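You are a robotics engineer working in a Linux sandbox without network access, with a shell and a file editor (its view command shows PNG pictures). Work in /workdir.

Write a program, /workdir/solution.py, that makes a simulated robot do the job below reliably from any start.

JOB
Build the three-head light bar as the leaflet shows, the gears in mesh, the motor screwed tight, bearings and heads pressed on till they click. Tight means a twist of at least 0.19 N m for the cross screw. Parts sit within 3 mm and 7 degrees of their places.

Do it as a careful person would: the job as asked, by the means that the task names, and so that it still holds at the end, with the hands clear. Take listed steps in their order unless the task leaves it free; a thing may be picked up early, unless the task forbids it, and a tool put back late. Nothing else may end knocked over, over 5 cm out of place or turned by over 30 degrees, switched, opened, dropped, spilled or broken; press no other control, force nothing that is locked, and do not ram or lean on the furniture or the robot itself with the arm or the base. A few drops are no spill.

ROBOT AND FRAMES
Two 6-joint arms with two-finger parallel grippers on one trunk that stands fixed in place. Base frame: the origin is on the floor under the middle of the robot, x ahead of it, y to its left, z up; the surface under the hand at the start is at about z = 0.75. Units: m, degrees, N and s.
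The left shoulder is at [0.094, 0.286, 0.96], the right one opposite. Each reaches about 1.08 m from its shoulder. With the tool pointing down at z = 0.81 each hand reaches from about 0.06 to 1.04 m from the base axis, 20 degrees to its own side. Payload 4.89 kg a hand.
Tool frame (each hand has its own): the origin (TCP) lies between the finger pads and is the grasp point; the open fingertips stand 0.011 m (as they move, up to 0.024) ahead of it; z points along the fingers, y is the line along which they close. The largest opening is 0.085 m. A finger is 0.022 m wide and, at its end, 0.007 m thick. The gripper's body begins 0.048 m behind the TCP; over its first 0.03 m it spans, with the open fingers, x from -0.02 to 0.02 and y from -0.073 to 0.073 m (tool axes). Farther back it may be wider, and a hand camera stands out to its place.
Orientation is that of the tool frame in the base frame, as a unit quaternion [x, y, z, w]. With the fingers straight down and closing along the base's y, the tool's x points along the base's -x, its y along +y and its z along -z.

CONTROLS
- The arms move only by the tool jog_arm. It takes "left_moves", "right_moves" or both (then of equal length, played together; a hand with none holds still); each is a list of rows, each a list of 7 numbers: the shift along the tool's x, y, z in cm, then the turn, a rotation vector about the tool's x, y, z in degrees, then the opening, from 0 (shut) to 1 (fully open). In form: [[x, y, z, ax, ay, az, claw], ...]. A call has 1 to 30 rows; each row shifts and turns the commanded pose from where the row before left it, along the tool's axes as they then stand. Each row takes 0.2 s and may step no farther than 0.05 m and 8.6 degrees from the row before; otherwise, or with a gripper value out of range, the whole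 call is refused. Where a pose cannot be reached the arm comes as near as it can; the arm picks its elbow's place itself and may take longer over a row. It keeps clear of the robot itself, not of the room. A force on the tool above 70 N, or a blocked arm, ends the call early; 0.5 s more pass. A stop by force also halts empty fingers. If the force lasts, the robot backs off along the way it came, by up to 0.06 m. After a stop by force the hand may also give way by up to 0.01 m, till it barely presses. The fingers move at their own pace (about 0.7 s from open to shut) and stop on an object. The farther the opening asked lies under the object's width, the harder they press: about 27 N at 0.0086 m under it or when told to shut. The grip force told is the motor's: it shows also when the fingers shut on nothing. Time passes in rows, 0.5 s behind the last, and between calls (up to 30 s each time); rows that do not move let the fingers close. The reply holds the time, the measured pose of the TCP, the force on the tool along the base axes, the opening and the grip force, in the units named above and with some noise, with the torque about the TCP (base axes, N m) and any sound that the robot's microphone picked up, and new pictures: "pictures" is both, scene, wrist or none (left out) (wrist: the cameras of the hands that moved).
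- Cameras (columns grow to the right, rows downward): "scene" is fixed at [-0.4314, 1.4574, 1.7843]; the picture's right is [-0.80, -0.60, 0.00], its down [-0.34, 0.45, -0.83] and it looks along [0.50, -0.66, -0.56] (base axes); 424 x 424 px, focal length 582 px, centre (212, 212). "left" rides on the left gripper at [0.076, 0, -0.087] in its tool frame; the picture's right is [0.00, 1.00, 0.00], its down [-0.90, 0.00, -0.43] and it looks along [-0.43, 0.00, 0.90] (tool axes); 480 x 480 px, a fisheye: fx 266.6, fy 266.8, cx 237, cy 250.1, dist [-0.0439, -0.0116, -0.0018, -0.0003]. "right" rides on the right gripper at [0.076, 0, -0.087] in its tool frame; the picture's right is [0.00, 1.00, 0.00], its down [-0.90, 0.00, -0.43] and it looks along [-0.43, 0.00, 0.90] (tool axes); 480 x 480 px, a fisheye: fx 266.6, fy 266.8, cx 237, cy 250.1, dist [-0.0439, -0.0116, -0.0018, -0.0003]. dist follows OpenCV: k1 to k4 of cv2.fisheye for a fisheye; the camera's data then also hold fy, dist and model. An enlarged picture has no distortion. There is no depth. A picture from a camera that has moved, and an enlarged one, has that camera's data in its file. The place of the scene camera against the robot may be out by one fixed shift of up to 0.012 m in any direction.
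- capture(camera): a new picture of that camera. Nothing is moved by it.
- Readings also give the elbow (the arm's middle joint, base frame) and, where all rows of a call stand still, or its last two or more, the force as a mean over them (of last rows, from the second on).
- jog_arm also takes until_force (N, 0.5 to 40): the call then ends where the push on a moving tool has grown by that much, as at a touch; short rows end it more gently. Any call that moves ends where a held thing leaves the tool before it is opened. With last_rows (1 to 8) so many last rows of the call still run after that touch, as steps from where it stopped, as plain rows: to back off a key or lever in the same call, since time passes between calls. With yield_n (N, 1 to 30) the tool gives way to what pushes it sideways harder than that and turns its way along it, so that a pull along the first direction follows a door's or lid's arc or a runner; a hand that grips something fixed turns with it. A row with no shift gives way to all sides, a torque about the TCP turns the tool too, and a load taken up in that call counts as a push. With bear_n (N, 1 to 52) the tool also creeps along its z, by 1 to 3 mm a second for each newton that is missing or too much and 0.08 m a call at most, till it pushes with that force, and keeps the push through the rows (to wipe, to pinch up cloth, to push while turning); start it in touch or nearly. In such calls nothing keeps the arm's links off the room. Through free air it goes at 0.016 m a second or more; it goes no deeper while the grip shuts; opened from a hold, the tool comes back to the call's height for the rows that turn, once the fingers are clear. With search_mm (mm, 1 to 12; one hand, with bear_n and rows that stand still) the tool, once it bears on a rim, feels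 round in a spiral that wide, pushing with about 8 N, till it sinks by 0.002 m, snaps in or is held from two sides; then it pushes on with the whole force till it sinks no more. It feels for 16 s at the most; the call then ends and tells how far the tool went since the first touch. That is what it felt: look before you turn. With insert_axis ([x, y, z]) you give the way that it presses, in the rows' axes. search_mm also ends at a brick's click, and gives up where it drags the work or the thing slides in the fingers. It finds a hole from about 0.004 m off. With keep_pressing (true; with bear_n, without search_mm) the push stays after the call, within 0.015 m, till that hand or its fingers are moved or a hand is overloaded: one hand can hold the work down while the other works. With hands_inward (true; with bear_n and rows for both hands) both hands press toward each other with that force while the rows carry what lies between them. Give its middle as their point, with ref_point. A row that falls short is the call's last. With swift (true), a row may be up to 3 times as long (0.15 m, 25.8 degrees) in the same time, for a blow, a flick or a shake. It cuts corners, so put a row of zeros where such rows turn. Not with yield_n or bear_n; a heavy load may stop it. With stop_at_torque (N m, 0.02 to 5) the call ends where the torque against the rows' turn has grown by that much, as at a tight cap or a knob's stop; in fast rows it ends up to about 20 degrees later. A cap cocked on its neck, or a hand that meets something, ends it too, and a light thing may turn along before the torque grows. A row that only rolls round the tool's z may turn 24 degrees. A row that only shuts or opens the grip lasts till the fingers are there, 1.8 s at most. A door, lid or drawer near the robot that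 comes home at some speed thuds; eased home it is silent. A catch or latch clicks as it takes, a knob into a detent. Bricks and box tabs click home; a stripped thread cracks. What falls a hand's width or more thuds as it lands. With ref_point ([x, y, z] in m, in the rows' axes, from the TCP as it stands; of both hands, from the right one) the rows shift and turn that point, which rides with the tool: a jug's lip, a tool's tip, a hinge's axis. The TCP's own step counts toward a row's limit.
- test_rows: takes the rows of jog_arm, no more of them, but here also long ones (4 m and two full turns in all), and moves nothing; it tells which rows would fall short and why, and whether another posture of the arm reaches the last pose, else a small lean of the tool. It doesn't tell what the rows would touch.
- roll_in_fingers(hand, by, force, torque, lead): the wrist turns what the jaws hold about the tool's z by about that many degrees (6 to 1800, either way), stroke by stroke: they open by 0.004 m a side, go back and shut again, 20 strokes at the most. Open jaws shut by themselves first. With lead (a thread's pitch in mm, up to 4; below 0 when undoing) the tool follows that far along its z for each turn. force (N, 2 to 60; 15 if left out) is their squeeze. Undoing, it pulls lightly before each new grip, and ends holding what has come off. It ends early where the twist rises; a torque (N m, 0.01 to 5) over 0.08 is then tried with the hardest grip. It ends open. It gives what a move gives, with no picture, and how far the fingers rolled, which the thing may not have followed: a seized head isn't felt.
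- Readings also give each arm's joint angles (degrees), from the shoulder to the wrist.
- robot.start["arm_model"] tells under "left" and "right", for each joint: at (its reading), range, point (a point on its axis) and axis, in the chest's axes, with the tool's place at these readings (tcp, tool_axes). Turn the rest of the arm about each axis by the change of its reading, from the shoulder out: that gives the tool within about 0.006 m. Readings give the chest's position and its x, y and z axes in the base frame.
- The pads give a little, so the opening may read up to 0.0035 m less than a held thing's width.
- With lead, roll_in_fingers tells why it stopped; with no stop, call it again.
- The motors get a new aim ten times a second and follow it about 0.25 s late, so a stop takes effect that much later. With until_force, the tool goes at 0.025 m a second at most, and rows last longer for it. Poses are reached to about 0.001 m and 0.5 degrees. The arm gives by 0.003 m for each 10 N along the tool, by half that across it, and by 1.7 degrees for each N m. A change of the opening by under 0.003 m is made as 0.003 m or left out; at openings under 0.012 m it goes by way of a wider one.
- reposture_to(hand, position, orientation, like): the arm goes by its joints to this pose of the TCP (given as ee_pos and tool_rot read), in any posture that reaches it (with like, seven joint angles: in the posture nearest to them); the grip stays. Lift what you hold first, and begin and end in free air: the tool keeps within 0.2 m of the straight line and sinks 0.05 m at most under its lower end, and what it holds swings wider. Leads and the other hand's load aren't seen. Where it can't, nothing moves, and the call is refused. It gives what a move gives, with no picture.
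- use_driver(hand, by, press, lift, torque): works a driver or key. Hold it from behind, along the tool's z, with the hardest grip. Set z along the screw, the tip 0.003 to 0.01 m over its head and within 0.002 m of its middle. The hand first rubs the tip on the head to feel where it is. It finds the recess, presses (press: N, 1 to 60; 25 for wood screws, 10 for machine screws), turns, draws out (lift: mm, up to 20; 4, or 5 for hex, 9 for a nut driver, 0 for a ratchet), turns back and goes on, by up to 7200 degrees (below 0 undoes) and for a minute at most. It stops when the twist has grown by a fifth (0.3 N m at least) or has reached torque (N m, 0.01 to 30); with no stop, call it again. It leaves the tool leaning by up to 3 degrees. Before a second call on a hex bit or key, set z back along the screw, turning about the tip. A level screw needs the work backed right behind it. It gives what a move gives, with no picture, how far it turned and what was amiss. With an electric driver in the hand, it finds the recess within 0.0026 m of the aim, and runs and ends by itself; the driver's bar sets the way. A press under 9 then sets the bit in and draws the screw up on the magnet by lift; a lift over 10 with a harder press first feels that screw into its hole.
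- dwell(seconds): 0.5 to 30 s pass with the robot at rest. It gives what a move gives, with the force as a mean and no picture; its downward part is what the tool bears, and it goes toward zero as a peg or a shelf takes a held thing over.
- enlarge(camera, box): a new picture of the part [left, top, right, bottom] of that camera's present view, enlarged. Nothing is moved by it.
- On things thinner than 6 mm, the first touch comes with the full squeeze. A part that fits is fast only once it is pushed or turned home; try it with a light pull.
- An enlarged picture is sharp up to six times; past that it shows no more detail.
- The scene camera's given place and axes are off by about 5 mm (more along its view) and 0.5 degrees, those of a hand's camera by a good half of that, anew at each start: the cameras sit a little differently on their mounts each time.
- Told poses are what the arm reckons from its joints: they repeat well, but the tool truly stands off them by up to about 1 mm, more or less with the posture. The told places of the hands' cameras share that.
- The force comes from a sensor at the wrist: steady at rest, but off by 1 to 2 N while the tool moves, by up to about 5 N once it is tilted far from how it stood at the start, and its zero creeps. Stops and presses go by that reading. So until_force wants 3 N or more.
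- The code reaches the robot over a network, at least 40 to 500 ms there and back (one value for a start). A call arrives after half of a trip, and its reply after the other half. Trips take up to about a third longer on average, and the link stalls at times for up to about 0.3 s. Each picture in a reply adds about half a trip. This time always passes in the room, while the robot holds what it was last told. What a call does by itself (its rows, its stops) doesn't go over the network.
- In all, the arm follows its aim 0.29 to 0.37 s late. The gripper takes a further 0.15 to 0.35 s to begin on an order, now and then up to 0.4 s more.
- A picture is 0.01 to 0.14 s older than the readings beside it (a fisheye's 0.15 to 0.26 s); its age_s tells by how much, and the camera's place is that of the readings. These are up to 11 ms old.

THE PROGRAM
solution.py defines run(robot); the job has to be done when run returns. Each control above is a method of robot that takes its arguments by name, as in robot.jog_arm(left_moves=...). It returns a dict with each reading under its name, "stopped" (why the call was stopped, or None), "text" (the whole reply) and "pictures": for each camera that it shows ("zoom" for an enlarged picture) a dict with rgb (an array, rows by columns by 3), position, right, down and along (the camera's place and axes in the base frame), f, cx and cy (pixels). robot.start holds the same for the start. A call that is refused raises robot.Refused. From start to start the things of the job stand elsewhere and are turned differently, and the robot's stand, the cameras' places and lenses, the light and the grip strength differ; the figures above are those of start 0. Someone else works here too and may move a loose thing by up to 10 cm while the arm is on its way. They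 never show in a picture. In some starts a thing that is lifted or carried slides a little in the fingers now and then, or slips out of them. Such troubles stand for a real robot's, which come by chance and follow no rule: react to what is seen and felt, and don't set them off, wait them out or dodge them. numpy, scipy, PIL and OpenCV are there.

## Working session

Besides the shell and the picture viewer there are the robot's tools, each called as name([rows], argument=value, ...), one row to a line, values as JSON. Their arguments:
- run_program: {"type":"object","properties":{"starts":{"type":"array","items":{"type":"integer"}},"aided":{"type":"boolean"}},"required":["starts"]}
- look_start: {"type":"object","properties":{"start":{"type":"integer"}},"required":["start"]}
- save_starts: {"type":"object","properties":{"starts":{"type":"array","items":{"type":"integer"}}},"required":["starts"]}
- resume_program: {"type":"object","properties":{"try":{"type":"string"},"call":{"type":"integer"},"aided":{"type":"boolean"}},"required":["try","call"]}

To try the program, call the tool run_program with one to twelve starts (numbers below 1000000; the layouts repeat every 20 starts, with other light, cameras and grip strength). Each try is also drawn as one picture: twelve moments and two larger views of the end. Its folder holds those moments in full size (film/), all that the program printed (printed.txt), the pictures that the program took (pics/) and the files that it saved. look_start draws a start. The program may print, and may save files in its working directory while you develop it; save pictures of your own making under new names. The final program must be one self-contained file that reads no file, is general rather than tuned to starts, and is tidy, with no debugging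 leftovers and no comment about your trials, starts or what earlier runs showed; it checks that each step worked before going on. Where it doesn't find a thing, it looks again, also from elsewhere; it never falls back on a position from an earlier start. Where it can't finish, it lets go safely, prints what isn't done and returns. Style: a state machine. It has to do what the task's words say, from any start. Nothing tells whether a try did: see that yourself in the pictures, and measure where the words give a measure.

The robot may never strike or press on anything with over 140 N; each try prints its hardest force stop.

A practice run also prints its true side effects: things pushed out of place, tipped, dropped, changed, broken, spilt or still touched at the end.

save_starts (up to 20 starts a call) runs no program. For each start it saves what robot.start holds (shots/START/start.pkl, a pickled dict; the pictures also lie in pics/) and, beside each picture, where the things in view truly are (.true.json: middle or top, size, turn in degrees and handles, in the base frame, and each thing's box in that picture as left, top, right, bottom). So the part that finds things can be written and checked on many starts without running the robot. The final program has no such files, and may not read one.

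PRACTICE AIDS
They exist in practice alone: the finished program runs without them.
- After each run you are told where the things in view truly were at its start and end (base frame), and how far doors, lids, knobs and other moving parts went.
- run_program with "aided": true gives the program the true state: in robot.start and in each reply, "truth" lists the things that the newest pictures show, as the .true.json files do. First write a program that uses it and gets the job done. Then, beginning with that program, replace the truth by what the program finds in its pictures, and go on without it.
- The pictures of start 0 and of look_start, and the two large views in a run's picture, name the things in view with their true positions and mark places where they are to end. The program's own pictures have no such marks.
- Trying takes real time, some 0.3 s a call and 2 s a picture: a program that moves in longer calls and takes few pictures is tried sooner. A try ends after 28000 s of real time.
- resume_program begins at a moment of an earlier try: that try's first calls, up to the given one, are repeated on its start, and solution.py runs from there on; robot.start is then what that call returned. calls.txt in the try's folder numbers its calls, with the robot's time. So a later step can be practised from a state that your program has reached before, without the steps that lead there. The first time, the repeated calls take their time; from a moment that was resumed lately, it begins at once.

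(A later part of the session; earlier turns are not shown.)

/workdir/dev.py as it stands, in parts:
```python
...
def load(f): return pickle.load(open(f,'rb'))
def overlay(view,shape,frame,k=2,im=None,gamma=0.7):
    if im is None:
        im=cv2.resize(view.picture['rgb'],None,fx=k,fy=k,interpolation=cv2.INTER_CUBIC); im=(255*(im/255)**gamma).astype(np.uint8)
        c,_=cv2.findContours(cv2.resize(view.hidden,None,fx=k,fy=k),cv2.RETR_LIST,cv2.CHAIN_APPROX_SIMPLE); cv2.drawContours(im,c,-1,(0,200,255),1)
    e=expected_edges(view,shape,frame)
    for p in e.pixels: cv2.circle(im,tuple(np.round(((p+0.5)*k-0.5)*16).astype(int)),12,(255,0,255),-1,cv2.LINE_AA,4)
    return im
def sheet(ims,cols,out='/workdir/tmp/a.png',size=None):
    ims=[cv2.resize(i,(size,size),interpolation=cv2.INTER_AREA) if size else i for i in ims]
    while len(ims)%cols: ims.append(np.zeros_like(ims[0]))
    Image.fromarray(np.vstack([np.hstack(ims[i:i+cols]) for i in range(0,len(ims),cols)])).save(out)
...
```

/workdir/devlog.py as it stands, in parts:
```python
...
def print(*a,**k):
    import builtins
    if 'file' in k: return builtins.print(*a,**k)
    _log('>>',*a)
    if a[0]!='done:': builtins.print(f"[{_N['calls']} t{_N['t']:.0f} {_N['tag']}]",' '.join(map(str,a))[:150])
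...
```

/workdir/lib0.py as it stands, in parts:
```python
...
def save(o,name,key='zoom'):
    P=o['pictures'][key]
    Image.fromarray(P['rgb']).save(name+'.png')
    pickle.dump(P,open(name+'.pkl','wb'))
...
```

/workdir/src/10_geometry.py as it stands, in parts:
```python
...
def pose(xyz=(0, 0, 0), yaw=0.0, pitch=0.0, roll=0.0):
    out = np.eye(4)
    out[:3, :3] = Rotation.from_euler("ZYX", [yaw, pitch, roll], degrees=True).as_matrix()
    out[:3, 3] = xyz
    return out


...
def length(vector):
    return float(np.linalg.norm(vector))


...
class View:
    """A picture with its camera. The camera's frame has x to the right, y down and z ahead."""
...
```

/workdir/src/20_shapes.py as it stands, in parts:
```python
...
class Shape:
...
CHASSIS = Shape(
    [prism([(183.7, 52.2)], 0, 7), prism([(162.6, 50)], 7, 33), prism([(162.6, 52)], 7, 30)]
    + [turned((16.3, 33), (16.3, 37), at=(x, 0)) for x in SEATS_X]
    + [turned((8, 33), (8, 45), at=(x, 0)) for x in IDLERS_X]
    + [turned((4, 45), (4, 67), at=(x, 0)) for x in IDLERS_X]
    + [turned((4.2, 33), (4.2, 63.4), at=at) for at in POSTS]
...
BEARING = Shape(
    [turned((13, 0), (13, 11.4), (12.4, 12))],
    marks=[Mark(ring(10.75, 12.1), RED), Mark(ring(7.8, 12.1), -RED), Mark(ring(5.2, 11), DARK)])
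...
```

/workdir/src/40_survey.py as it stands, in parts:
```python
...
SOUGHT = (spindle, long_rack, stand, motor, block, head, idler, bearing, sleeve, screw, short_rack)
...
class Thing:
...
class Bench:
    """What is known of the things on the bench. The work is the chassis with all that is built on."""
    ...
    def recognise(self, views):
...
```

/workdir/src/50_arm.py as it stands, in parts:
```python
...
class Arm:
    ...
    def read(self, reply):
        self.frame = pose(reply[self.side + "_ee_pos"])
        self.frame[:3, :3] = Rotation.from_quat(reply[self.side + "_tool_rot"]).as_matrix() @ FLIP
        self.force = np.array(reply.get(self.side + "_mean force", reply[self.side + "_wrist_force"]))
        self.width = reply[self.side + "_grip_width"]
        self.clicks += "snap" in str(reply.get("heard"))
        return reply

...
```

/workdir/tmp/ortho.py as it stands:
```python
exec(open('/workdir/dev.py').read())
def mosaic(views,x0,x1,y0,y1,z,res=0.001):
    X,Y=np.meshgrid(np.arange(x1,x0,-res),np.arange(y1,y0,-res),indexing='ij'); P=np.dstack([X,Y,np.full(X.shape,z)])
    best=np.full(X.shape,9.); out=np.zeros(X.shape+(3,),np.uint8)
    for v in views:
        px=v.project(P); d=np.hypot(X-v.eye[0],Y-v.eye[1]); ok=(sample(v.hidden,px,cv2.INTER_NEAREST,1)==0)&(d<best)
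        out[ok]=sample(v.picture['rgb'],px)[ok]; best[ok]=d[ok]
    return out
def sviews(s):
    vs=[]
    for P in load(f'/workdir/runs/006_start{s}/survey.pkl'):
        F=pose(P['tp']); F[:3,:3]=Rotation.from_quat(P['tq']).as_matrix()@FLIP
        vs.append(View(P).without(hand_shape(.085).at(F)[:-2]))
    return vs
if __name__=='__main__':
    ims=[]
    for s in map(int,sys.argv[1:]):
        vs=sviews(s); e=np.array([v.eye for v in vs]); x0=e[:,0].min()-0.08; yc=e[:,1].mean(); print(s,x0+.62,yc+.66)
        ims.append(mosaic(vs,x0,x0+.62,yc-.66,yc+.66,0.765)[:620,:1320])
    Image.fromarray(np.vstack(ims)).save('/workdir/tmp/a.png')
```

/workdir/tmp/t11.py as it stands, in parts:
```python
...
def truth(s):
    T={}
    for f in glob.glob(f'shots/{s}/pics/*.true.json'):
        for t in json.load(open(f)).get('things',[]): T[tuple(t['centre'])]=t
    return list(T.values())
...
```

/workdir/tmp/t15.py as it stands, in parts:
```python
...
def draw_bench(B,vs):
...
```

```bash
cd /workdir && cat >> dev.py <<'E'
def unview(d):
    v=View(d['picture'],d['frame']); v.hidden=np.unpackbits(d['hidden']).reshape(v.size,v.size).copy(); return v
def rec(run,n):
    f=glob.glob(f'/workdir/runs/{run}/{int(n):03d}_*.pkl')[0]; D=load(f); D['name']=f.split('/')[-1][:-4]
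    D['views']=[unview(d) for d in D['views']]
    if 'shape' in D: D['shape']=globals()[D['shape']] if isinstance(D['shape'],str) else Shape([np.float64(s) for s in D['shape']],marks=CHASSIS.marks)
    return D
def truths(run):
    out=[]
    with open(f'/workdir/runs/{run}/truth.pkl','rb') as f:
        while True:
            try: out.append(pickle.load(f))
            except EOFError: return out
def label(im,t): cv2.putText(im,t,(5,22),0,.7,(255,255,0),2); return im
E
cat > v.py <<'E'
# v.py cols size run:n,n,n run:n ...   (suffix r = raw picture)
exec(open('/workdir/dev.py').read())
ims=[]
for a in sys.argv[3:]:
    run,ns=a.split(':'); r,s=run.split('.'); run=f'{int(r):03d}_start{s}'
    for n in ns.split(','):
        D=rec(run,n.rstrip('r'))
        for v in D['views']:
            ims.append(label(overlay(v,D['shape'] if 'shape' in D and n[-1]!='r' else Shape(BEARING.solids),D.get('frame',pose())),f"{s}:{D['name'][:24]} {D.get('match',0):.2f}"))
sheet(ims,int(sys.argv[1]),size=int(sys.argv[2]))
E
python3 v.py 3 520 16.13:74,76,82,94,96,98
```

```text
(no output)
```

View /workdir/tmp/a.png

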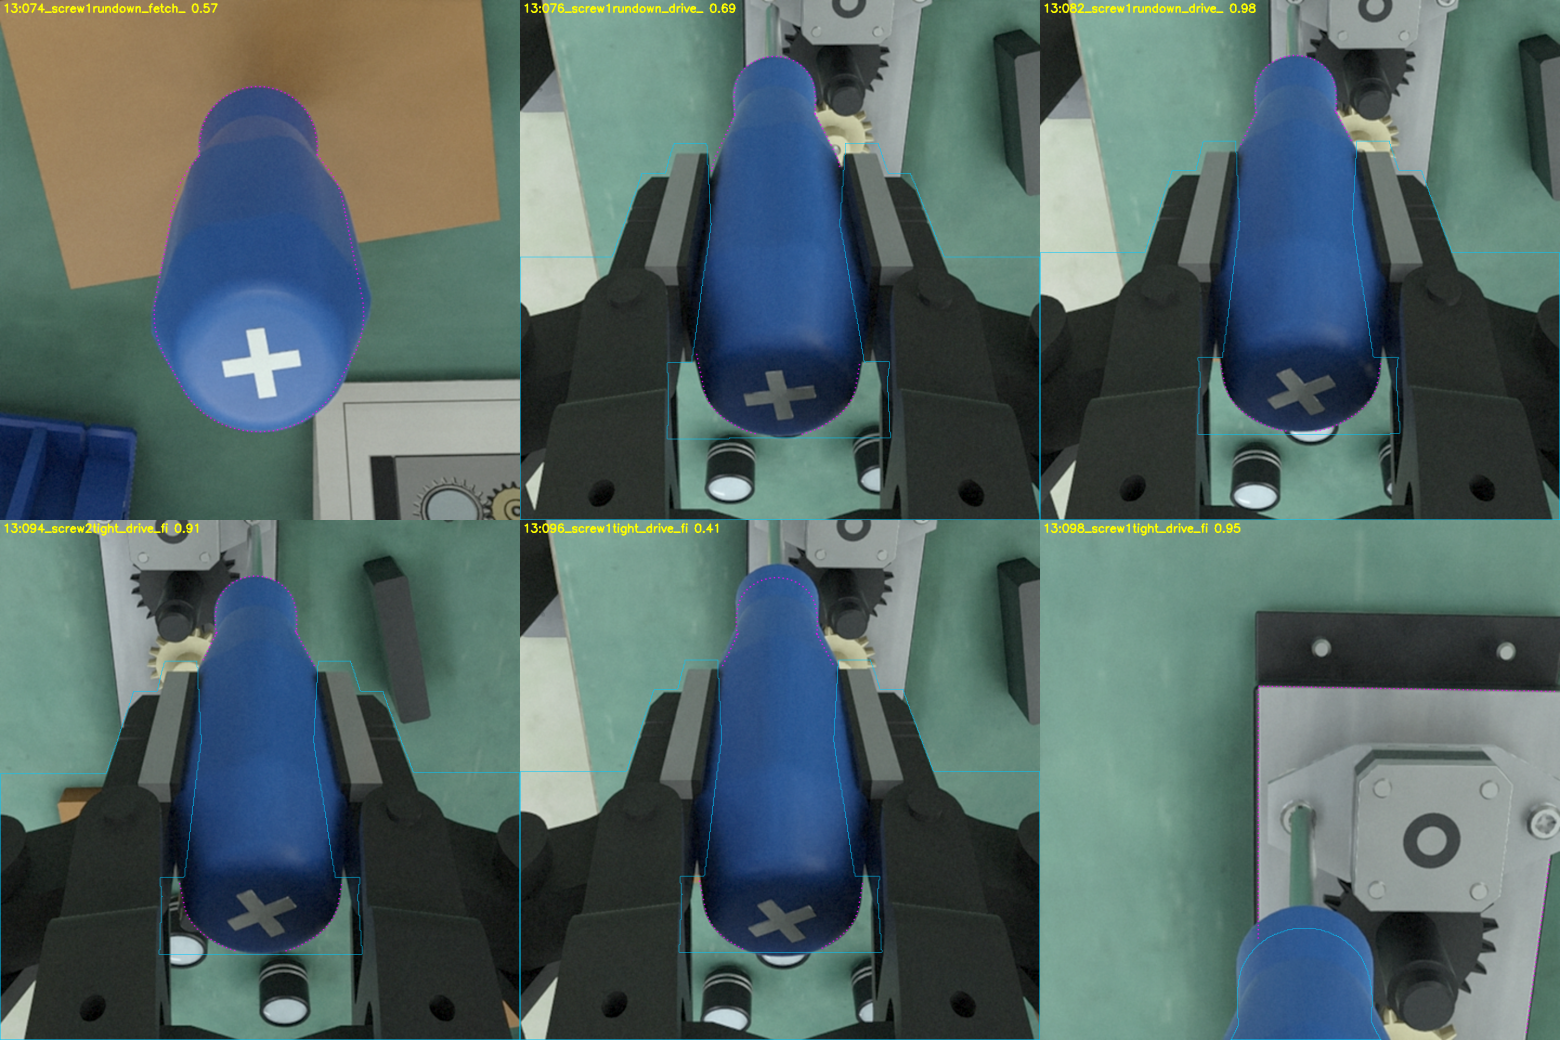

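```bash
cd /workdir && for s in 11 12; do echo == $s; sed -n '/FETCH screw 1 run/,/FETCH head 1/p' runs/016_start$s/log.txt | grep -v "work m\|DRIVE\|CHOOSE" | sed "s/'hand': 'left', //; s/'press': 10, 'lift': 4, //" | cut -c1-200; done
```

```text
== 11
[322 t704] FETCH screw 1 run down cpu39 right final room6.0 yaw-57 tilt0
[326 t716]     fit 070 HANDLE m0.45 d [ 0.22 -0.66  0.04] r [-0.41 -0.15  0.  ] at [ 699.8 -235.3  750. ] inhand [  -1.    -0.5 -249.6]
[328 t726]     {'until_force': 6} [ 696.8 -234.7  918.8] F [0.1, -0.1, 0.3] w 0.0424
[329 t728] >> fetch: the fingers missed the driver
[329 t728] RECOVER screw 1 run down cpu39
[331 t732] SURVEY screw 1 run down cpu39
[368 t812]     bench 071 9 + 13 clutter [4888, 3566]
[368 t812] FETCH screw 1 run down cpu47 right final room6.0 yaw-57 tilt0
[371 t831]     fit 072 HANDLE m0.54 d [ 0.57 -0.67  0.04] r [-0.45 -0.13 -0.  ] at [ 699.8 -235.4  750.1] inhand [   0.6   -1.3 -250.7]
[375 t843]     {'until_force': 6} [ 697.4 -234.5  918.5] F [-0.1, 0.4, 0.6] w 0.0424
[379 t853]     fit 073 HANDLE m0.86 d [ 0.26 -0.14  0.02] r [-0.06 -0.    0.  ] at [507.2 179.9 842. ] inhand [  -0.1   -0.2 -168.5]
[379 t853]     fit 074 HANDLE m0.87 d [-0.01 -0.19  0.53] r [-0.16 -0.55  0.  ] at [507.  178.7 842.5] inhand [   1.1   -0.5 -168. ]
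[383 t919]     {'hand': 'right', 'by': 1950, 'torque': 0.1} [507.9 178.2 985.9] F [-0.3, 0.2, -0.2] w 0.0267 turned: 798.0
[386 t924]     fit 076 HANDLE m0.76 d [-0.07  0.09 -0.01] r [ 0.03 -0.03 -0.  ] at [509.3 178.9 842.6] inhand [  -0.1   -0.1 -168.5]
[386 t924]     fit 077 HANDLE m0.98 d [0.03 0.11 0.7 ] r [ 0.09 -0.84 -0.  ] at [509.4 177.9 843.7] inhand [   0.9    0.  -167.4]
[391 t980]     {'hand': 'right', 'by': 1152.0, 'torque': 0.1} [508.8 178.6 985.2] F [0.1, 0.2, -0.7] w 0.0267 turned: 111.0
[392 t982] >> drive: the screw does not go in: None
[392 t982] RECOVER screw 1 run down cpu48
[395 t987]     fit 079 HANDLE m0.94 d [0.21 0.18 0.04] r [0.06 0.01 0.  ] at [509.  178.9 842.1] inhand [   1.1    0.3 -167.4]
[395 t987]     fit 080 HANDLE m0.96 d [-0.22  0.22  0.27] r [ 0.11 -0.17  0.  ] at [509.1 178.6 842.3] inhand [   1.5    0.4 -167.2]
[400 t1046]     {'hand': 'right', 'by': 1041.0, 'torque': 0.1} [508.6 178.4 982.6] F [0.0, 0.3, -0.9] w 0.0267 turned: 818.0
[403 t1050]     fit 082 HANDLE m0.95 d [ 0.09 -0.06  0.05] r [0.02 0.03 0.  ] at [508.9 179.6 840. ] inhand [   1.1    0.3 -167.3]
[403 t1050]     fit 083 HANDLE m0.96 d [ 0.1  -0.06  0.31] r [ 0.03 -0.35  0.  ] at [508.9 179.2 840.6] inhand [   1.5    0.3 -166.7]
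[408 t1091]     {'hand': 'right', 'by': 223.0, 'torque': 0.1} [508.7 179.2 979.1] F [0.3, 0.3, -0.6] w 0.0267 turned: 222.0
[409 t1092] >> done: screw 1 run down
[411 t1099]     fit 085 HANDLE m0.84 d [ 0.03 -0.16  0.01] r [-0.02 -0.02 -0.  ] at [583.  179.1 844. ] inhand [   1.2    0.1 -167.3]
[411 t1099]     fit 086 HANDLE m0.90 d [ 0.23 -0.21  0.45] r [-0.05 -0.54  0.  ] at [582.9 178.5 844.7] inhand [   1.8   -0.  -166.6]
[416 t1169]     {'hand': 'right', 'by': 4400, 'torque': 0.3} [585.  179.9 986.2] F [-0.1, -0.33, 3.44] w 0.0267 turned: 0.0 stopped: the bit has found no recess
[417 t1170] >> drive: the screw does not go in: the bit has found no recess
[417 t1170] RECOVER screw 2 tight cpu49
[420 t1178]     fit 088 HANDLE m0.86 d [0.04 0.02 0.01] r [-0.02 -0.01 -0.  ] at [582.7 179.7 844.6] inhand [   1.3    0.1 -167.3]
[420 t1178]     fit 089 HANDLE m0.89 d [-0.25 -0.    0.38] r [-0.06 -0.26  0.  ] at [582.6 179.3 844.9] inhand [   1.6   -0.  -167. ]
[425 t1241]     {'hand': 'right', 'by': 4400.0, 'torque': 0.3} [583.4 175.6 985.8] F [0.2, -0.5, -0.1] w 0.0267 turned: 747.0
[428 t1245]     fit 091 HANDLE m0.88 d [-0.03  0.18  0.02] r [0.02 0.   0.  ] at [583.  179.2 842.5] inhand [   1.2    0.3 -167.3]
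[428 t1245]     fit 092 HANDLE m0.90 d [0.13 0.15 0.47] r [ 0.04 -0.5   0.  ] at [583.  178.7 843.3] inhand [   1.7    0.3 -166.5]
[433 t1304]     {'hand': 'right', 'by': 3653.0, 'torque': 0.3} [583.4 175.5 983.5] F [0.0, 0.2, -0.7] w 0.0267 turned: 827.0
[436 t1308]     fit 094 HANDLE m0.84 d [0.09 0.11 0.05] r [0.02 0.04 0.  ] at [582.9 179.1 840.3] inhand [   1.3    0.4 -167.2]
[436 t1308]     fit 095 HANDLE m0.88 d [0.02 0.11 0.5 ] r [ 0.06 -0.45  0.  ] at [582.9 178.6 841. ] inhand [   1.8    0.5 -166.5]
[441 t1350]     {'hand': 'right', 'by': 2826.0, 'torque': 0.3} [582.4 175.4 976.6] F [-0.4, 0.1, 0.4] w 0.0297 turned: 383.0 stopped: the twist has grown
[442 t1352] >> done: screw 2 tight
[444 t1355]     fit 097 HANDLE m0.58 d [ 0.57 -0.22  0.06] r [0.1  0.03 0.  ] at [510.  179.  839.6] inhand [   1.8    0.4 -167.2]
[444 t1355]     fit 098 HANDLE m0.93 d [ 0.07 -0.17  0.18] r [ 0.03 -0.16  0.  ] at [510.  179.  840.5] inhand [   1.8    0.3 -166.3]
[449 t1384]     {'hand': 'right', 'by': 2451.0, 'torque': 0.3} [507.8 175.3 976.3] F [0.1, 0.1, -0.1] w 0.0305 turned: 17.0 stopped: the twist has grown
[450 t1385] >> done: screw 1 tight
[450 t1385] STOW driver back in its stand cpu50
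[452 t1391]     fit 100 HANDLE m0.59 d [-0.01 -0.1   0.  ] r [0.01 0.01 0.  ] at [ 701.4 -233.6  840.1] inhand [   1.8    0.2 -166.3]
[452 t1391]     fit 101 HANDLE m0.57 d [-0.08 -0.08 -0.34] r [0.08 0.14 0.  ] at [ 701.4 -233.5  839.6] inhand [   1.8    0.4 -166.8]
[453 t1391]     fit 102 STAND m0.48 d [ 0.24  0.14 -0.14] r [-0.    0.    0.05] at [ 699.6 -234.4  749.9] inhand [   3.    -1.7 -256.5]
[453 t1391]     fit 103 STAND m0.49 d [-0.23  0.43 -0.1 ] r [-0.    0.    0.06] at [ 699.6 -234.4  749.9] inhand [   3.    -1.8 -256.5]
[457 t1404]     {'until_force': 5} [ 699.7 -237.1  917.2] F [0.3, 0.4, 0.6] w 0.0305 stopped in row 25 (right hand): TOUCH
[459 t1408] >> done: driver back in its stand
[459 t1408] FETCH head 1 cpu51 left final room6.0 yaw50 tilt0
== 12
[327 t627] FETCH screw 1 run down cpu40 left final room6.0 yaw-1 tilt0
[330 t632]     fit 071 HANDLE m0.56 d [-0.05  0.31  0.03] r [0.05 0.11 0.  ] at [763.8  -7.5 750. ] inhand [   1.8    2.1 -251.7]
[334 t643]     {'until_force': 6} [760.8  -8.1 918.2] F [0.4, -1.1, 0.6] w 0.0424
[338 t651]     fit 072 HANDLE m0.68 d [ 0.08 -0.27 -0.01] r [-0.04 -0.04 -0.  ] at [563.8 322.1 844.2] inhand [   1.1   -0.3 -168.4]
[338 t651]     fit 073 HANDLE m0.83 d [ 0.21 -0.29  0.65] r [-0.19 -0.65 -0.  ] at [563.4 321.4 845.2] inhand [   1.8   -0.6 -167.4]
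[343 t724]     {'by': 1950, 'torque': 0.1} [563.8 321.5 986.1] F [-0.4, -0.4, -1.2] w 0.0289 turned: 1045.0
[346 t728]     fit 075 HANDLE m0.71 d [-0.01  0.14 -0.03] r [-0.03 -0.06 -0.  ] at [563.4 321.6 840.8] inhand [   1.9   -0.5 -167.4]
[346 t728]     fit 076 HANDLE m0.78 d [-0.1   0.16  0.28] r [ 0.15 -0.23  0.  ] at [563.7 321.1 840.6] inhand [   2.4   -0.2 -167.6]
[349 t780]     {'by': 905.0, 'torque': 0.1} [564.7 321.  984.2] F [-0.4, -1.1, -0.6] w 0.0283 turned: 683.0
[352 t785]     fit 078 HANDLE m0.71 d [0.41 0.18 0.03] r [ 0.01 -0.01  0.  ] at [563.5 322.5 838.7] inhand [   2.3   -0.3 -167.4]
[352 t785]     fit 079 HANDLE m0.80 d [0.24 0.19 0.68] r [ 0.14 -0.77  0.  ] at [563.6 321.1 839.2] inhand [   3.7   -0.1 -166.8]
[357 t822]     {'by': 222.0, 'torque': 0.1} [562.3 320.4 979.2] F [0.5, -1.0, 0.3] w 0.0283 turned: 220.0
[358 t824] >> done: screw 1 run down
[360 t830]     fit 081 HANDLE m0.58 d [-0.17 -0.06 -0.03] r [ 0.04 -0.05  0.  ] at [637.1 317.1 843.2] inhand [   2.2   -0.3 -167.4]
[360 t830]     fit 082 HANDLE m0.88 d [-0.05  0.    0.58] r [ 0.18 -0.65  0.  ] at [637.4 315.6 843.3] inhand [   3.7   -0.  -167.3]
[365 t894]     {'by': 4400, 'torque': 0.3} [637.4 312.1 987.2] F [0.2, -0.8, -1.0] w 0.0273 turned: 250.0
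[368 t898]     fit 084 HANDLE m0.88 d [ 0.12 -0.12  0.03] r [-0.03  0.   -0.  ] at [638.2 316.2 844.1] inhand [   3.8   -0.2 -167.3]
[368 t898]     fit 085 HANDLE m0.88 d [ 0.07 -0.14  0.5 ] r [-0.02 -0.51 -0.  ] at [638.2 315.6 844.9] inhand [   4.3   -0.2 -166.5]
[373 t961]     {'by': 4150.0, 'torque': 0.3} [637.2 313.1 985.5] F [-0.2, -0.7, -0.9] w 0.0273 turned: 634.0
[376 t965]     fit 087 HANDLE m0.86 d [0.35 0.24 0.03] r [-0.02 -0.02 -0.  ] at [638.2 316.3 842. ] inhand [   4.1    0.  -167.2]
[376 t965]     fit 088 HANDLE m0.87 d [-0.08  0.18  0.41] r [-0.06 -0.6  -0.01] at [638.  315.4 842.7] inhand [   5.    -0.1 -166.5]
[381 t1022]     {'by': 3516.0, 'torque': 0.3} [637.4 313.4 983.5] F [0.3, -0.9, -1.0] w 0.0268 turned: 553.0
[384 t1027]     fit 090 HANDLE m0.81 d [-0.08 -0.11 -0.01] r [-0.01 -0.04 -0.  ] at [638.3 316.6 840.6] inhand [   4.1   -0.1 -167.3]
[384 t1027]     fit 091 HANDLE m0.80 d [ 0.07 -0.17  0.54] r [ 0.03 -0.57  0.  ] at [638.3 316.  841.5] inhand [   4.7   -0.1 -166.4]
[389 t1080]     {'by': 2963.0, 'torque': 0.3} [637.6 313.1 976.6] F [-0.2, -0.8, -0.1] w 0.0283 turned: 464.0 stopped: the twist has grown
[390 t1082] >> done: screw 2 tight
[392 t1088]     fit 093 HANDLE m0.68 d [ 0.4  -0.29  0.07] r [0.12 0.03 0.  ] at [564.2 321.4 839.3] inhand [   4.5   -0.2 -167.2]
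[392 t1088]     fit 094 HANDLE m0.78 d [ 0.12 -0.24  0.15] r [ 0.06 -0.32  0.  ] at [564.1 321.1 840.2] inhand [   4.8   -0.2 -166.4]
[395 t1123]     {'by': 2452.0, 'torque': 0.3} [565.7 318.1 976.8] F [-0.3, -0.6, 1.1] w 0.0276 turned: 96.0 stopped: the twist has grown
[396 t1124] >> done: screw 1 tight
[396 t1124] STOW driver back in its stand cpu43
[398 t1129]     fit 096 HANDLE m0.67 d [-0.39  0.65  0.03] r [-0.19  0.06 -0.01] at [763.3  -6.7 839.2] inhand [   4.     0.1 -167.2]
[398 t1129]     fit 097 HANDLE m0.74 d [-0.22  0.43  0.07] r [-0.28 -0.26 -0.01] at [763.5  -7.1 840. ] inhand [   4.2   -0.2 -166.4]
[399 t1129]     fit 098 STAND m0.49 d [ 0.21 -0.21 -0.12] r [-0.   -0.    0.14] at [763.5  -8.2 749.9] inhand [   7.    -1.1 -256.4]
[399 t1129]     fit 099 STAND m0.50 d [ 0.08  0.07 -0.09] r [-0.   -0.    0.15] at [762.8  -6.3 749.9] inhand [   6.3    0.8 -256.4]
[403 t1140]     {'until_force': 5} [763.9  -8.7 917.5] F [0.2, -0.8, 1.4] w 0.0273 stopped in row 25 (left hand): TOUCH
[405 t1144] >> done: driver back in its stand
[405 t1144] FETCH head 1 cpu44 left final room6.0 yaw0 tilt0
```

```bash
cd /workdir && sed -n '/FETCH head 3/,$p' runs/016_start12/log.txt | cut -c1-170; sed -n '/FETCH bearing 1/,/done: bearing 1/p' runs/016_start13/log.txt | cut -c1-200; python3 - <<'E'
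exec(open('/workdir/dev.py').read())
T=truths('016_start12')
for c,t,n,L in T:
    L=L['things'] if isinstance(L,dict) else L
    S=[x for x in L if 'screw' in x['name']]
    if S and c>380 and c<430: print(c,n,[(x['name'][6:],x['centre'],x['yaw']) for x in S]); last=S
print(last)
E
```

```text
[457 t1245] FETCH head 3 cpu47 left final room6.0 yaw0 tilt0
[460 t1250]     fit 112 HEAD m0.85 d [-0.01 -0.09  0.04] r [ 0. -0. -0.] at [ 626.  -183.1  750. ] inhand [   0.8   -0.8 -115. ]
[464 t1259]     {'until_force': 6} [ 626.2 -182.8  790.5] F [-0.2, -0.7, 0.5] w 0.0577
[466 t1262] ALIGN head 3 cpu47
[468 t1266]     fit 113 HEAD m0.69 d [-0.01  0.26 -0.09] r [ 0.03  0.02 -0.  ] at [584.1  70.1 880.8] inhand [ -0.5   0.3 -40.7]
[468 t1266]     fit 114 HEAD m0.68 d [-0.47  0.27  1.16] r [ 0.06  0.02 -0.  ] at [584.2  70.1 880.7] inhand [ -0.4   0.3 -40.8]
[469 t1266]     fit 115 work m0.98 d [ 0.13 -0.25  0.04] r [0.   0.   0.02] at [591.9 190.4 749.7] inhand [  -2.2  120.3 -172.3]
[469 t1266] SEAT head 3 cpu48
[473 t1274]     {'until_force': 5} [583.6  69.  893.2] F [-0.2, -1.1, 0.6] w 0.046 stopped in row 7 (left hand): TOUCH
[474 t1275]     {'bear_n': 8} [583.8  68.5 892.6] F [-0.73, -0.64, 4.91] w 0.046
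[475 t1275]     fit 116 HEAD m0.68 d [-0.16 -0.05 -0.1 ] r [ 0.01  0.07 -0.  ] at [583.4  68.9 851.7] inhand [ -0.7   0.2 -40.8]
[475 t1275]     fit 117 HEAD m0.68 d [-0.13 -0.05  0.76] r [ 0.02  0.09 -0.  ] at [583.4  68.9 851.7] inhand [ -0.6   0.2 -40.9]
[476 t1292]     {'bear_n': 8, 'search_mm': 2.5} [585.1  66.5 890.4] F [-0.19, -0.77, 6.99] w 0.046 the left tool went since the first touch: [0.0013, -0.0021, -0.0023]
[477 t1293] PRESS head 3 cpu48
[481 t1299]     {'until_force': 4} [584.9  66.4 912. ] F [0.6, -1.3, 0.6] w 0.0356 stopped in row 5 (left hand): TOUCH
[482 t1301]     {'bear_n': 20} [585.3  66.  907.4] F [-1.27, 0.13, 12.26] w 0.0364 heard: snap
[484 t1304] CHECK head 3 cpu48
[485 t1304]     fit 118 HEAD m0.76 d [ 0.32 -0.87  0.21] r [ 0.07  0.07 -0.  ] at [583.4  68.8 844.9] inhand [  -1.3    1.5 -104.6]
[485 t1304] >> done: head 3
[485 t1304] CHOOSE end block 1 cpu48
[485 t1304] FETCH end block 1 cpu48 left final room6.0 yaw32 tilt15
[488 t1310]     fit 119 BLOCK m0.79 d [-0.14 -0.05  0.03] r [-0.   -0.    0.02] at [777.4 305.1 750.1] inhand [ -23.7    0.7 -120.9]
[492 t1318]     {'until_force': 6} [809.5 326.  795.1] F [0.3, -1.9, 0.6] w 0.0317
[494 t1322] ALIGN end block 1 cpu49
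[496 t1326]     fit 120 BLOCK m0.64 d [-0.22 -0.27 -0.01] r [-0.14  0.01  0.55] at [604.6 377.6 797.6] inhand [-25.5  -0.3 -53.7]
[496 t1326]     fit 121 BLOCK m0.63 d [ 0.07 -0.2   0.32] r [0.2  0.09 0.65] at [604.7 377.8 798.1] inhand [-25.5  -0.1 -53.2]
[497 t1326]     fit 122 work m0.98 d [0.18 0.12 0.09] r [-0.01  0.    0.04] at [592.2 190.5 749.8] inhand [ -12.4 -188.3  -97.6]
[497 t1326] SEAT end block 1 cpu49
[501 t1334]     {'until_force': 5} [643.3 360.4 809.3] F [-0.8, -1.9, 1.5] w 0.02 stopped in row 15 (left hand): TOUCH
[502 t1335] PRESS end block 1 cpu49
[506 t1342]     {'until_force': 4} [643.8 361.1 820.2] F [-0.4, -1.8, 2.0] w 0.012 stopped in row 8 (left hand): TOUCH
[508 t1346] CHECK end block 1 cpu49
[509 t1346]     fit 123 BLOCK m0.49 d [0.18 0.49 0.08] r [-0.03 -0.01 -0.01] at [604.7 364.  756.8] inhand [  -9.    -1.9 -114.8]
[509 t1346] >> done: end block 1
[509 t1346] CHOOSE end block 2 cpu49
[509 t1346] FETCH end block 2 cpu49 left final room6.0 yaw87 tilt15
[512 t1352]     fit 124 BLOCK m0.68 d [-0.18  0.16  0.01] r [-0.03 -0.    0.1 ] at [754.2 140.6 750.1] inhand [ -24.4    1.2 -123.6]
[516 t1361]     {'until_force': 6} [755.6 179.6 794.5] F [0.2, -1.3, 0.1] w 0.032
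[518 t1364] ALIGN end block 2 cpu50
[520 t1370]     fit 125 BLOCK m0.42 d [-0.4   0.18 -0.12] r [-0.06  0.02  0.19] at [578.7   3.7 798.1] inhand [-26.4   0.2 -53.4]
[520 t1370]     fit 126 BLOCK m0.44 d [-0.1   0.08  0.08] r [-0.22  0.54  0.1 ] at [578.8   3.6 797.5] inhand [-26.1   0.  -53.9]
[521 t1370]     fit 127 work m0.99 d [-0.2  -0.23 -0.16] r [ 0.   -0.   -0.01] at [592.  190.2 749.7] inhand [ -13.   187.1 -100. ]
[521 t1370] SEAT end block 2 cpu50
[523 t1375]     {'until_force': 5} [619.6  13.9 809.1] F [-0.3, -2.0, 1.5] w 0.02 stopped in row 15 (left hand): TOUCH
[524 t1376] PRESS end block 2 cpu50
[528 t1384]     {'until_force': 4} [618.8  13.9 820. ] F [0.3, -1.9, 1.8] w 0.012 stopped in row 9 (left hand): TOUCH
[530 t1387] CHECK end block 2 cpu50
[531 t1387]     fit 128 BLOCK m0.44 d [-0.45  0.46 -0.09] r [-0.03 -0.01 -0.02] at [579.2  17.7 756.7] inhand [  -9.5    0.6 -115. ]
[531 t1387] >> done: end block 2
[531 t1387] FINISH  cpu50
[532 t1394] >> The light bar is built.
[56 t133] FETCH bearing 1 cpu19 left final room6.0 yaw30 tilt0
[59 t147]     fit 005 BEARING m0.99 d [ 0.02 -0.06  0.25] r [-0. -0. -0.] at [536.9 471.5 750.2] inhand [   0.6    1.2 -114. ]
[63 t156]     {'until_force': 6} [536.9 471.  778.4] F [0.2, 0.1, 0.4] w 0.0384
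[65 t159] ALIGN bearing 1 cpu20
[66 t161]     {} [528.2 441.1 878.3] F [0.3, 0.1, 0.4] w 0.0 stopped in row 4 (left hand): the held thing left the tool
[66 t161] >> align: the left arm stopped: stopped in row 4 (left hand): the held thing left the tool; the commanded pose is now the measured one
[66 t161] RECOVER bearing 1 cpu20
[68 t165] SURVEY bearing 1 cpu20
[106 t237]     bench 006 22 + 0 clutter [12, 39, 15, 54, 24, 9, 63, 45, 4423, 15, 3374, 201, 9]
[106 t237] CHOOSE bearing 1 cpu29
[106 t237] FETCH bearing 1 cpu30 left final room6.0 yaw50 tilt0
[109 t256]     fit 007 BEARING m0.99 d [0.16 0.09 0.31] r [-0. -0. -0.] at [529.2 477.7 750.3] inhand [   1.1   -0.8 -115.1]
[111 t261]     {'until_force': 6} [529.7 477.4 778.9] F [0.1, 0.4, 0.3] w 0.0384
[113 t264] ALIGN bearing 1 cpu30
[115 t268]     fit 008 BEARING m0.78 d [ 0.33 -0.1   0.29] r [-0.13 -0.14  0.  ] at [464.5 203.9 804.1] inhand [  0.   -0.1 -28.3]
[115 t268]     fit 009 BEARING m0.78 d [ 0.52 -0.14 -0.05] r [-0.52  0.1   0.  ] at [464.1 203.8 804.5] inhand [ -0.3  -0.2 -27.9]
[116 t268]     fit 010 CHASSIS m0.81 d [ 0.15 -0.12  0.14] r [-0.  0.  0.] at [462.6 119.3 750.3] inhand [ -0.2 -84.7 -82.1]
[116 t268] SEAT bearing 1 cpu30
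[120 t276]     {'until_force': 5} [464.3 204.4 813.2] F [0.4, 0.4, 0.8] w 0.026 stopped in row 7 (left hand): TOUCH
[121 t277] PRESS bearing 1 cpu30
[125 t283]     {'until_force': 4} [464.1 204.5 820.7] F [0.3, 0.3, 0.6] w 0.0128 stopped in row 5 (left hand): TOUCH
[126 t285]     {'bear_n': 20} [464.1 204.  819.5] F [-4.17, 0.29, 15.6] w 0.0124 heard: snap
[128 t289] CHECK bearing 1 cpu30
[129 t289]     fit 011 BEARING m0.88 d [0.08 0.26 0.29] r [-0.02 -0.1   0.  ] at [464.5 204.5 783.6] inhand [  0.3  -0.3 -79.6]
[129 t289] >> done: bearing 1Traceback (most recent call last):
  File "<stdin>", line 7, in <module>
NameError: name 'last' is not defined. Did you mean: 'list'?
```

```bash
cd /workdir && python3 - <<'E'
exec(open('/workdir/dev.py').read())
T=truths('016_start12')
print(len(T),[(c,n) for c,t,n,L in T][-30:]); print(T[-1][3][:2] if isinstance(T[-1][3],list) else T[-1][3])
import collections
for s in (10,11,12,13):
    seen=collections.OrderedDict()
    for c,t,n,L in truths(f'016_start{s}'):
        for x in L:
            if 'screw' in x['name']: seen.setdefault((x['name'],tuple(x['centre']),x.get('yaw')),c)
    print(s,[(c,k[0][6:],k[1],k[2]) for k,c in seen.items()])
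print({x['name'] for c,t,n,L in T for x in L})
E
cat tmp/t11.py | head -30
```

```text
532 [(503, 'jog_arm'), (504, 'jog_arm'), (505, 'jog_arm'), (506, 'jog_arm'), (507, 'jog_arm'), (508, 'jog_arm'), (509, 'enlarge'), (510, 'jog_arm'), (511, 'capture'), (512, 'enlarge'), (513, 'jog_arm'), (514, 'jog_arm'), (515, 'jog_arm'), (516, 'jog_arm'), (517, 'jog_arm'), (518, 'jog_arm'), (519, 'jog_arm'), (520, 'enlarge'), (521, 'enlarge'), (522, 'jog_arm'), (523, 'jog_arm'), (524, 'jog_arm'), (525, 'jog_arm'), (526, 'jog_arm'), (527, 'jog_arm'), (528, 'jog_arm'), (529, 'jog_arm'), (530, 'jog_arm'), (531, 'enlarge'), (532, 'jog_arm')]
[{'name': 'short bar chassis', 'centre': [0.592, 0.19, 0.783], 'size': [0.368, 0.104, 0.067], 'yaw': -94.0, 'tilt': 0, 'foot_top_z': [0.75, 0.817]}, {'name': 'geared spindle', 'centre': [0.584, 0.069, 0.82], 'size': [0.061, 0.061, 0.07], 'yaw': -8.0, 'tilt': 0, 'foot_top_z': [0.785, 0.855]}]
10 []
11 []
12 []
13 []
{'idler gear', 'end block', 'motor sleeve', 'geared spindle', 'short bar chassis', 'drive motor', 'ball bearing', 'beam head'}
exec(open('/workdir/tmp/ortho.py').read().split("if __name__")[0])
def truth(s):
    T={}
    for f in glob.glob(f'shots/{s}/pics/*.true.json'):
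        for t in json.load(open(f)).get('things',[]): T[tuple(t['centre'])]=t
    return list(T.values())
if __name__=='__main__':
  st={}
  for s in map(int,sys.argv[1:]):
    S=load(f'shots/{s}/start.pkl'); low,high=bench_extent([View(S['pictures'][c]) for c in ('left','right')])
    t0=time.time(); vs=sviews(s); sv=Survey(vs,low,high); line=f'{s} {low} {high}'
    for k in KINDS:
        c=sv.find(k,k.count); got=[]; nxt=0
        for e in c:
            if any(apart(e[1],g[1])<k.shape.radius for g in got): continue
            if len(got)==k.count: nxt=e[0]; break
            got.append(e)
        for g in got:
            for v in vs: v.hide(k.shape.at(g[1]))
            st.setdefault(k.name,[]).append([g[0],g[2],*g[3],nxt])
        if len(got)<k.count: print('missing',k.name)
    print(line,round(time.time()-t0,1))
  for n,a in st.items(): a=np.array(a); print(f'{n:13s}',*[np.percentile(a[:,i],[0,50,100]).round(2) for i in range(5)],a[:,5].max().round(2))
```

```bash
cd /workdir && cat > ev.py <<'E'
# ev.py run... : things that moved on the bench without being held, tilts
exec(open('/workdir/dev.py').read())
import re
for a in sys.argv[1:]:
    r,s=a.split('.'); run=f'{int(r):03d}_start{s}'
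    states=[(int(m[1]),m[2]) for l in open(f'runs/{run}/log.txt') if (m:=re.match(r'\[(\d+) t\d+\] ([A-Z_]+ .*?) cpu',l))]
    T=truths(run); print('==',run,{len(L) for *_,L in T}); prev=None
    for c,t,n,L in T:
        if prev and len(L)==len(prev):
            for x,y in zip(prev,L):
                d=length(np.subtract(x['centre'],y['centre']))
                if x['name']==y['name'] and ((d>.0025 and y['foot_top_z'][0]<.7565) or abs(x['tilt']-y['tilt'])>5):
                    print(c,round(t),[s for k,s in states if k<c][-1],'|',x['name'],x['centre'],'->',y['centre'],'yaw',x['yaw'],y['yaw'],'tilt',x['tilt'],y['tilt'])
        prev=L
E
python3 ev.py 16.10 16.11 16.12 16.13
cat > sv.py <<'E'
# sv.py run:n ... : draws surveys (re-recognised if 'r' follows the number)
exec(open('/workdir/tmp/t15.py').read().split("if __name__=='__main__':\n  ims")[0])
KN={k.name:k for k in (*SOUGHT,driver,chassis)}
def unbench(d):
    B=Bench.__new__(Bench); B.low,B.high=d['low'],d['high']; B.work=None
    if d['work'] is not None:
        B.work=Thing(chassis,d['work'])
        if not isinstance(d['solids'],str): B.work.shape=Shape([np.float64(s) for s in d['solids']],marks=CHASSIS.marks)
    B.built=[KN[k] for k in d['built']]; B.loose=[Thing(KN[k],f) for k,f in d['loose']]; B.clutter=d['clutter']; return B
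if __name__=='__main__':
  ims=[]
  for a in sys.argv[1:]:
    run,n=a.split(':'); r,s=run.split('.'); D=rec(f'{int(r):03d}_start{s}',n.rstrip('r'))
    B=unbench(D['before' if n[-1]=='r' else 'bench'])
    if n[-1]=='r': B.recognise(D['views']); print(len(B.loose),[len(c) for c in B.clutter])
    ims.append(draw_bench(B,D['views']))
  Image.fromarray(np.vstack(ims)).save('tmp/a.png')
E
python3 sv.py 16.13:4 16.13:6; cat tmp/ortho.py
```

```text
== 016_start10 {16}
== 016_start11 {16}
== 016_start12 {16}
== 016_start13 {16}
66 161 ALIGN bearing 1 | ball bearing [0.537, 0.471, 0.786] -> [0.529, 0.477, 0.756] yaw -170.0 -155.0 tilt 0 0
419 1196 DRIVE screw 2 tight | short bar chassis [0.462, 0.119, 0.783] -> [0.461, 0.116, 0.798] yaw -91.0 -92.0 tilt 0 7
419 1196 DRIVE screw 2 tight | geared spindle [0.461, 0.101, 0.82] -> [0.456, 0.096, 0.833] yaw 72.0 71.0 tilt 0 7
419 1196 DRIVE screw 2 tight | geared spindle [0.463, 0.204, 0.82] -> [0.459, 0.199, 0.839] yaw -90.0 -91.0 tilt 0 7
419 1196 DRIVE screw 2 tight | geared spindle [0.46, -0.002, 0.82] -> [0.452, -0.007, 0.827] yaw -42.0 -43.0 tilt 0 7
419 1196 DRIVE screw 2 tight | idler gear [0.463, 0.153, 0.805] -> [0.46, 0.149, 0.821] yaw 168.0 167.0 tilt 0 7
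419 1196 DRIVE screw 2 tight | motor sleeve [0.427, 0.249, 0.796] -> [0.427, 0.246, 0.814] yaw -81.0 -82.0 tilt 0 7
419 1196 DRIVE screw 2 tight | idler gear [0.461, 0.049, 0.805] -> [0.456, 0.045, 0.815] yaw -11.0 -12.0 tilt 0 7
419 1196 DRIVE screw 2 tight | motor sleeve [0.501, 0.247, 0.796] -> [0.5, 0.243, 0.822] yaw 71.0 70.0 tilt 0 7
419 1196 DRIVE screw 2 tight | drive motor [0.464, 0.249, 0.817] -> [0.461, 0.244, 0.839] yaw 89.0 88.0 tilt 0 7
419 1196 DRIVE screw 2 tight | ball bearing [0.462, 0.101, 0.789] -> [0.459, 0.098, 0.802] yaw -78.0 -79.0 tilt 0 7
419 1196 DRIVE screw 2 tight | ball bearing [0.46, -0.002, 0.789] -> [0.456, -0.006, 0.796] yaw -119.0 -120.0 tilt 0 7
419 1196 DRIVE screw 2 tight | ball bearing [0.464, 0.205, 0.789] -> [0.463, 0.201, 0.808] yaw 154.0 153.0 tilt 0 7
420 1202 DRIVE screw 1 tight | short bar chassis [0.461, 0.116, 0.798] -> [0.462, 0.119, 0.783] yaw -92.0 -91.0 tilt 7 0
420 1202 DRIVE screw 1 tight | geared spindle [0.456, 0.096, 0.833] -> [0.461, 0.1, 0.82] yaw 71.0 73.0 tilt 7 0
420 1202 DRIVE screw 1 tight | geared spindle [0.459, 0.199, 0.839] -> [0.463, 0.204, 0.82] yaw -91.0 -91.0 tilt 7 0
420 1202 DRIVE screw 1 tight | geared spindle [0.452, -0.007, 0.827] -> [0.459, -0.003, 0.82] yaw -43.0 -44.0 tilt 7 0
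420 1202 DRIVE screw 1 tight | idler gear [0.46, 0.149, 0.821] -> [0.462, 0.153, 0.805] yaw 167.0 169.0 tilt 7 0
420 1202 DRIVE screw 1 tight | motor sleeve [0.427, 0.246, 0.814] -> [0.426, 0.249, 0.796] yaw -82.0 -80.0 tilt 7 0
420 1202 DRIVE screw 1 tight | idler gear [0.456, 0.045, 0.815] -> [0.461, 0.049, 0.805] yaw -12.0 -8.0 tilt 7 0
420 1202 DRIVE screw 1 tight | motor sleeve [0.5, 0.243, 0.822] -> [0.501, 0.248, 0.796] yaw 70.0 72.0 tilt 7 0
420 1202 DRIVE screw 1 tight | drive motor [0.461, 0.244, 0.839] -> [0.464, 0.249, 0.817] yaw 88.0 89.0 tilt 7 0
420 1202 DRIVE screw 1 tight | ball bearing [0.459, 0.098, 0.802] -> [0.461, 0.101, 0.789] yaw -79.0 -78.0 tilt 7 0
420 1202 DRIVE screw 1 tight | ball bearing [0.456, -0.006, 0.796] -> [0.46, -0.003, 0.789] yaw -120.0 -119.0 tilt 7 0
420 1202 DRIVE screw 1 tight | ball bearing [0.463, 0.201, 0.808] -> [0.463, 0.204, 0.789] yaw 153.0 154.0 tilt 7 0
exec(open('/workdir/dev.py').read())
def mosaic(views,x0,x1,y0,y1,z,res=0.001):
    X,Y=np.meshgrid(np.arange(x1,x0,-res),np.arange(y1,y0,-res),indexing='ij'); P=np.dstack([X,Y,np.full(X.shape,z)])
    best=np.full(X.shape,9.); out=np.zeros(X.shape+(3,),np.uint8)
    for v in views:
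        px=v.project(P); d=np.hypot(X-v.eye[0],Y-v.eye[1]); ok=(sample(v.hidden,px,cv2.INTER_NEAREST,1)==0)&(d<best)
        out[ok]=sample(v.picture['rgb'],px)[ok]; best[ok]=d[ok]
    return out
def sviews(s):
    vs=[]
    for P in load(f'/workdir/runs/006_start{s}/survey.pkl'):
        F=pose(P['tp']); F[:3,:3]=Rotation.from_quat(P['tq']).as_matrix()@FLIP
        vs.append(View(P).without(hand_shape(.085).at(F)[:-2]))
    return vs
if __name__=='__main__':
    ims=[]
    for s in map(int,sys.argv[1:]):
        vs=sviews(s); e=np.array([v.eye for v in vs]); x0=e[:,0].min()-0.08; yc=e[:,1].mean(); print(s,x0+.62,yc+.66)
        ims.append(mosaic(vs,x0,x0+.62,yc-.66,yc+.66,0.765)[:620,:1320])
    Image.fromarray(np.vstack(ims)).save('/workdir/tmp/a.png')
```

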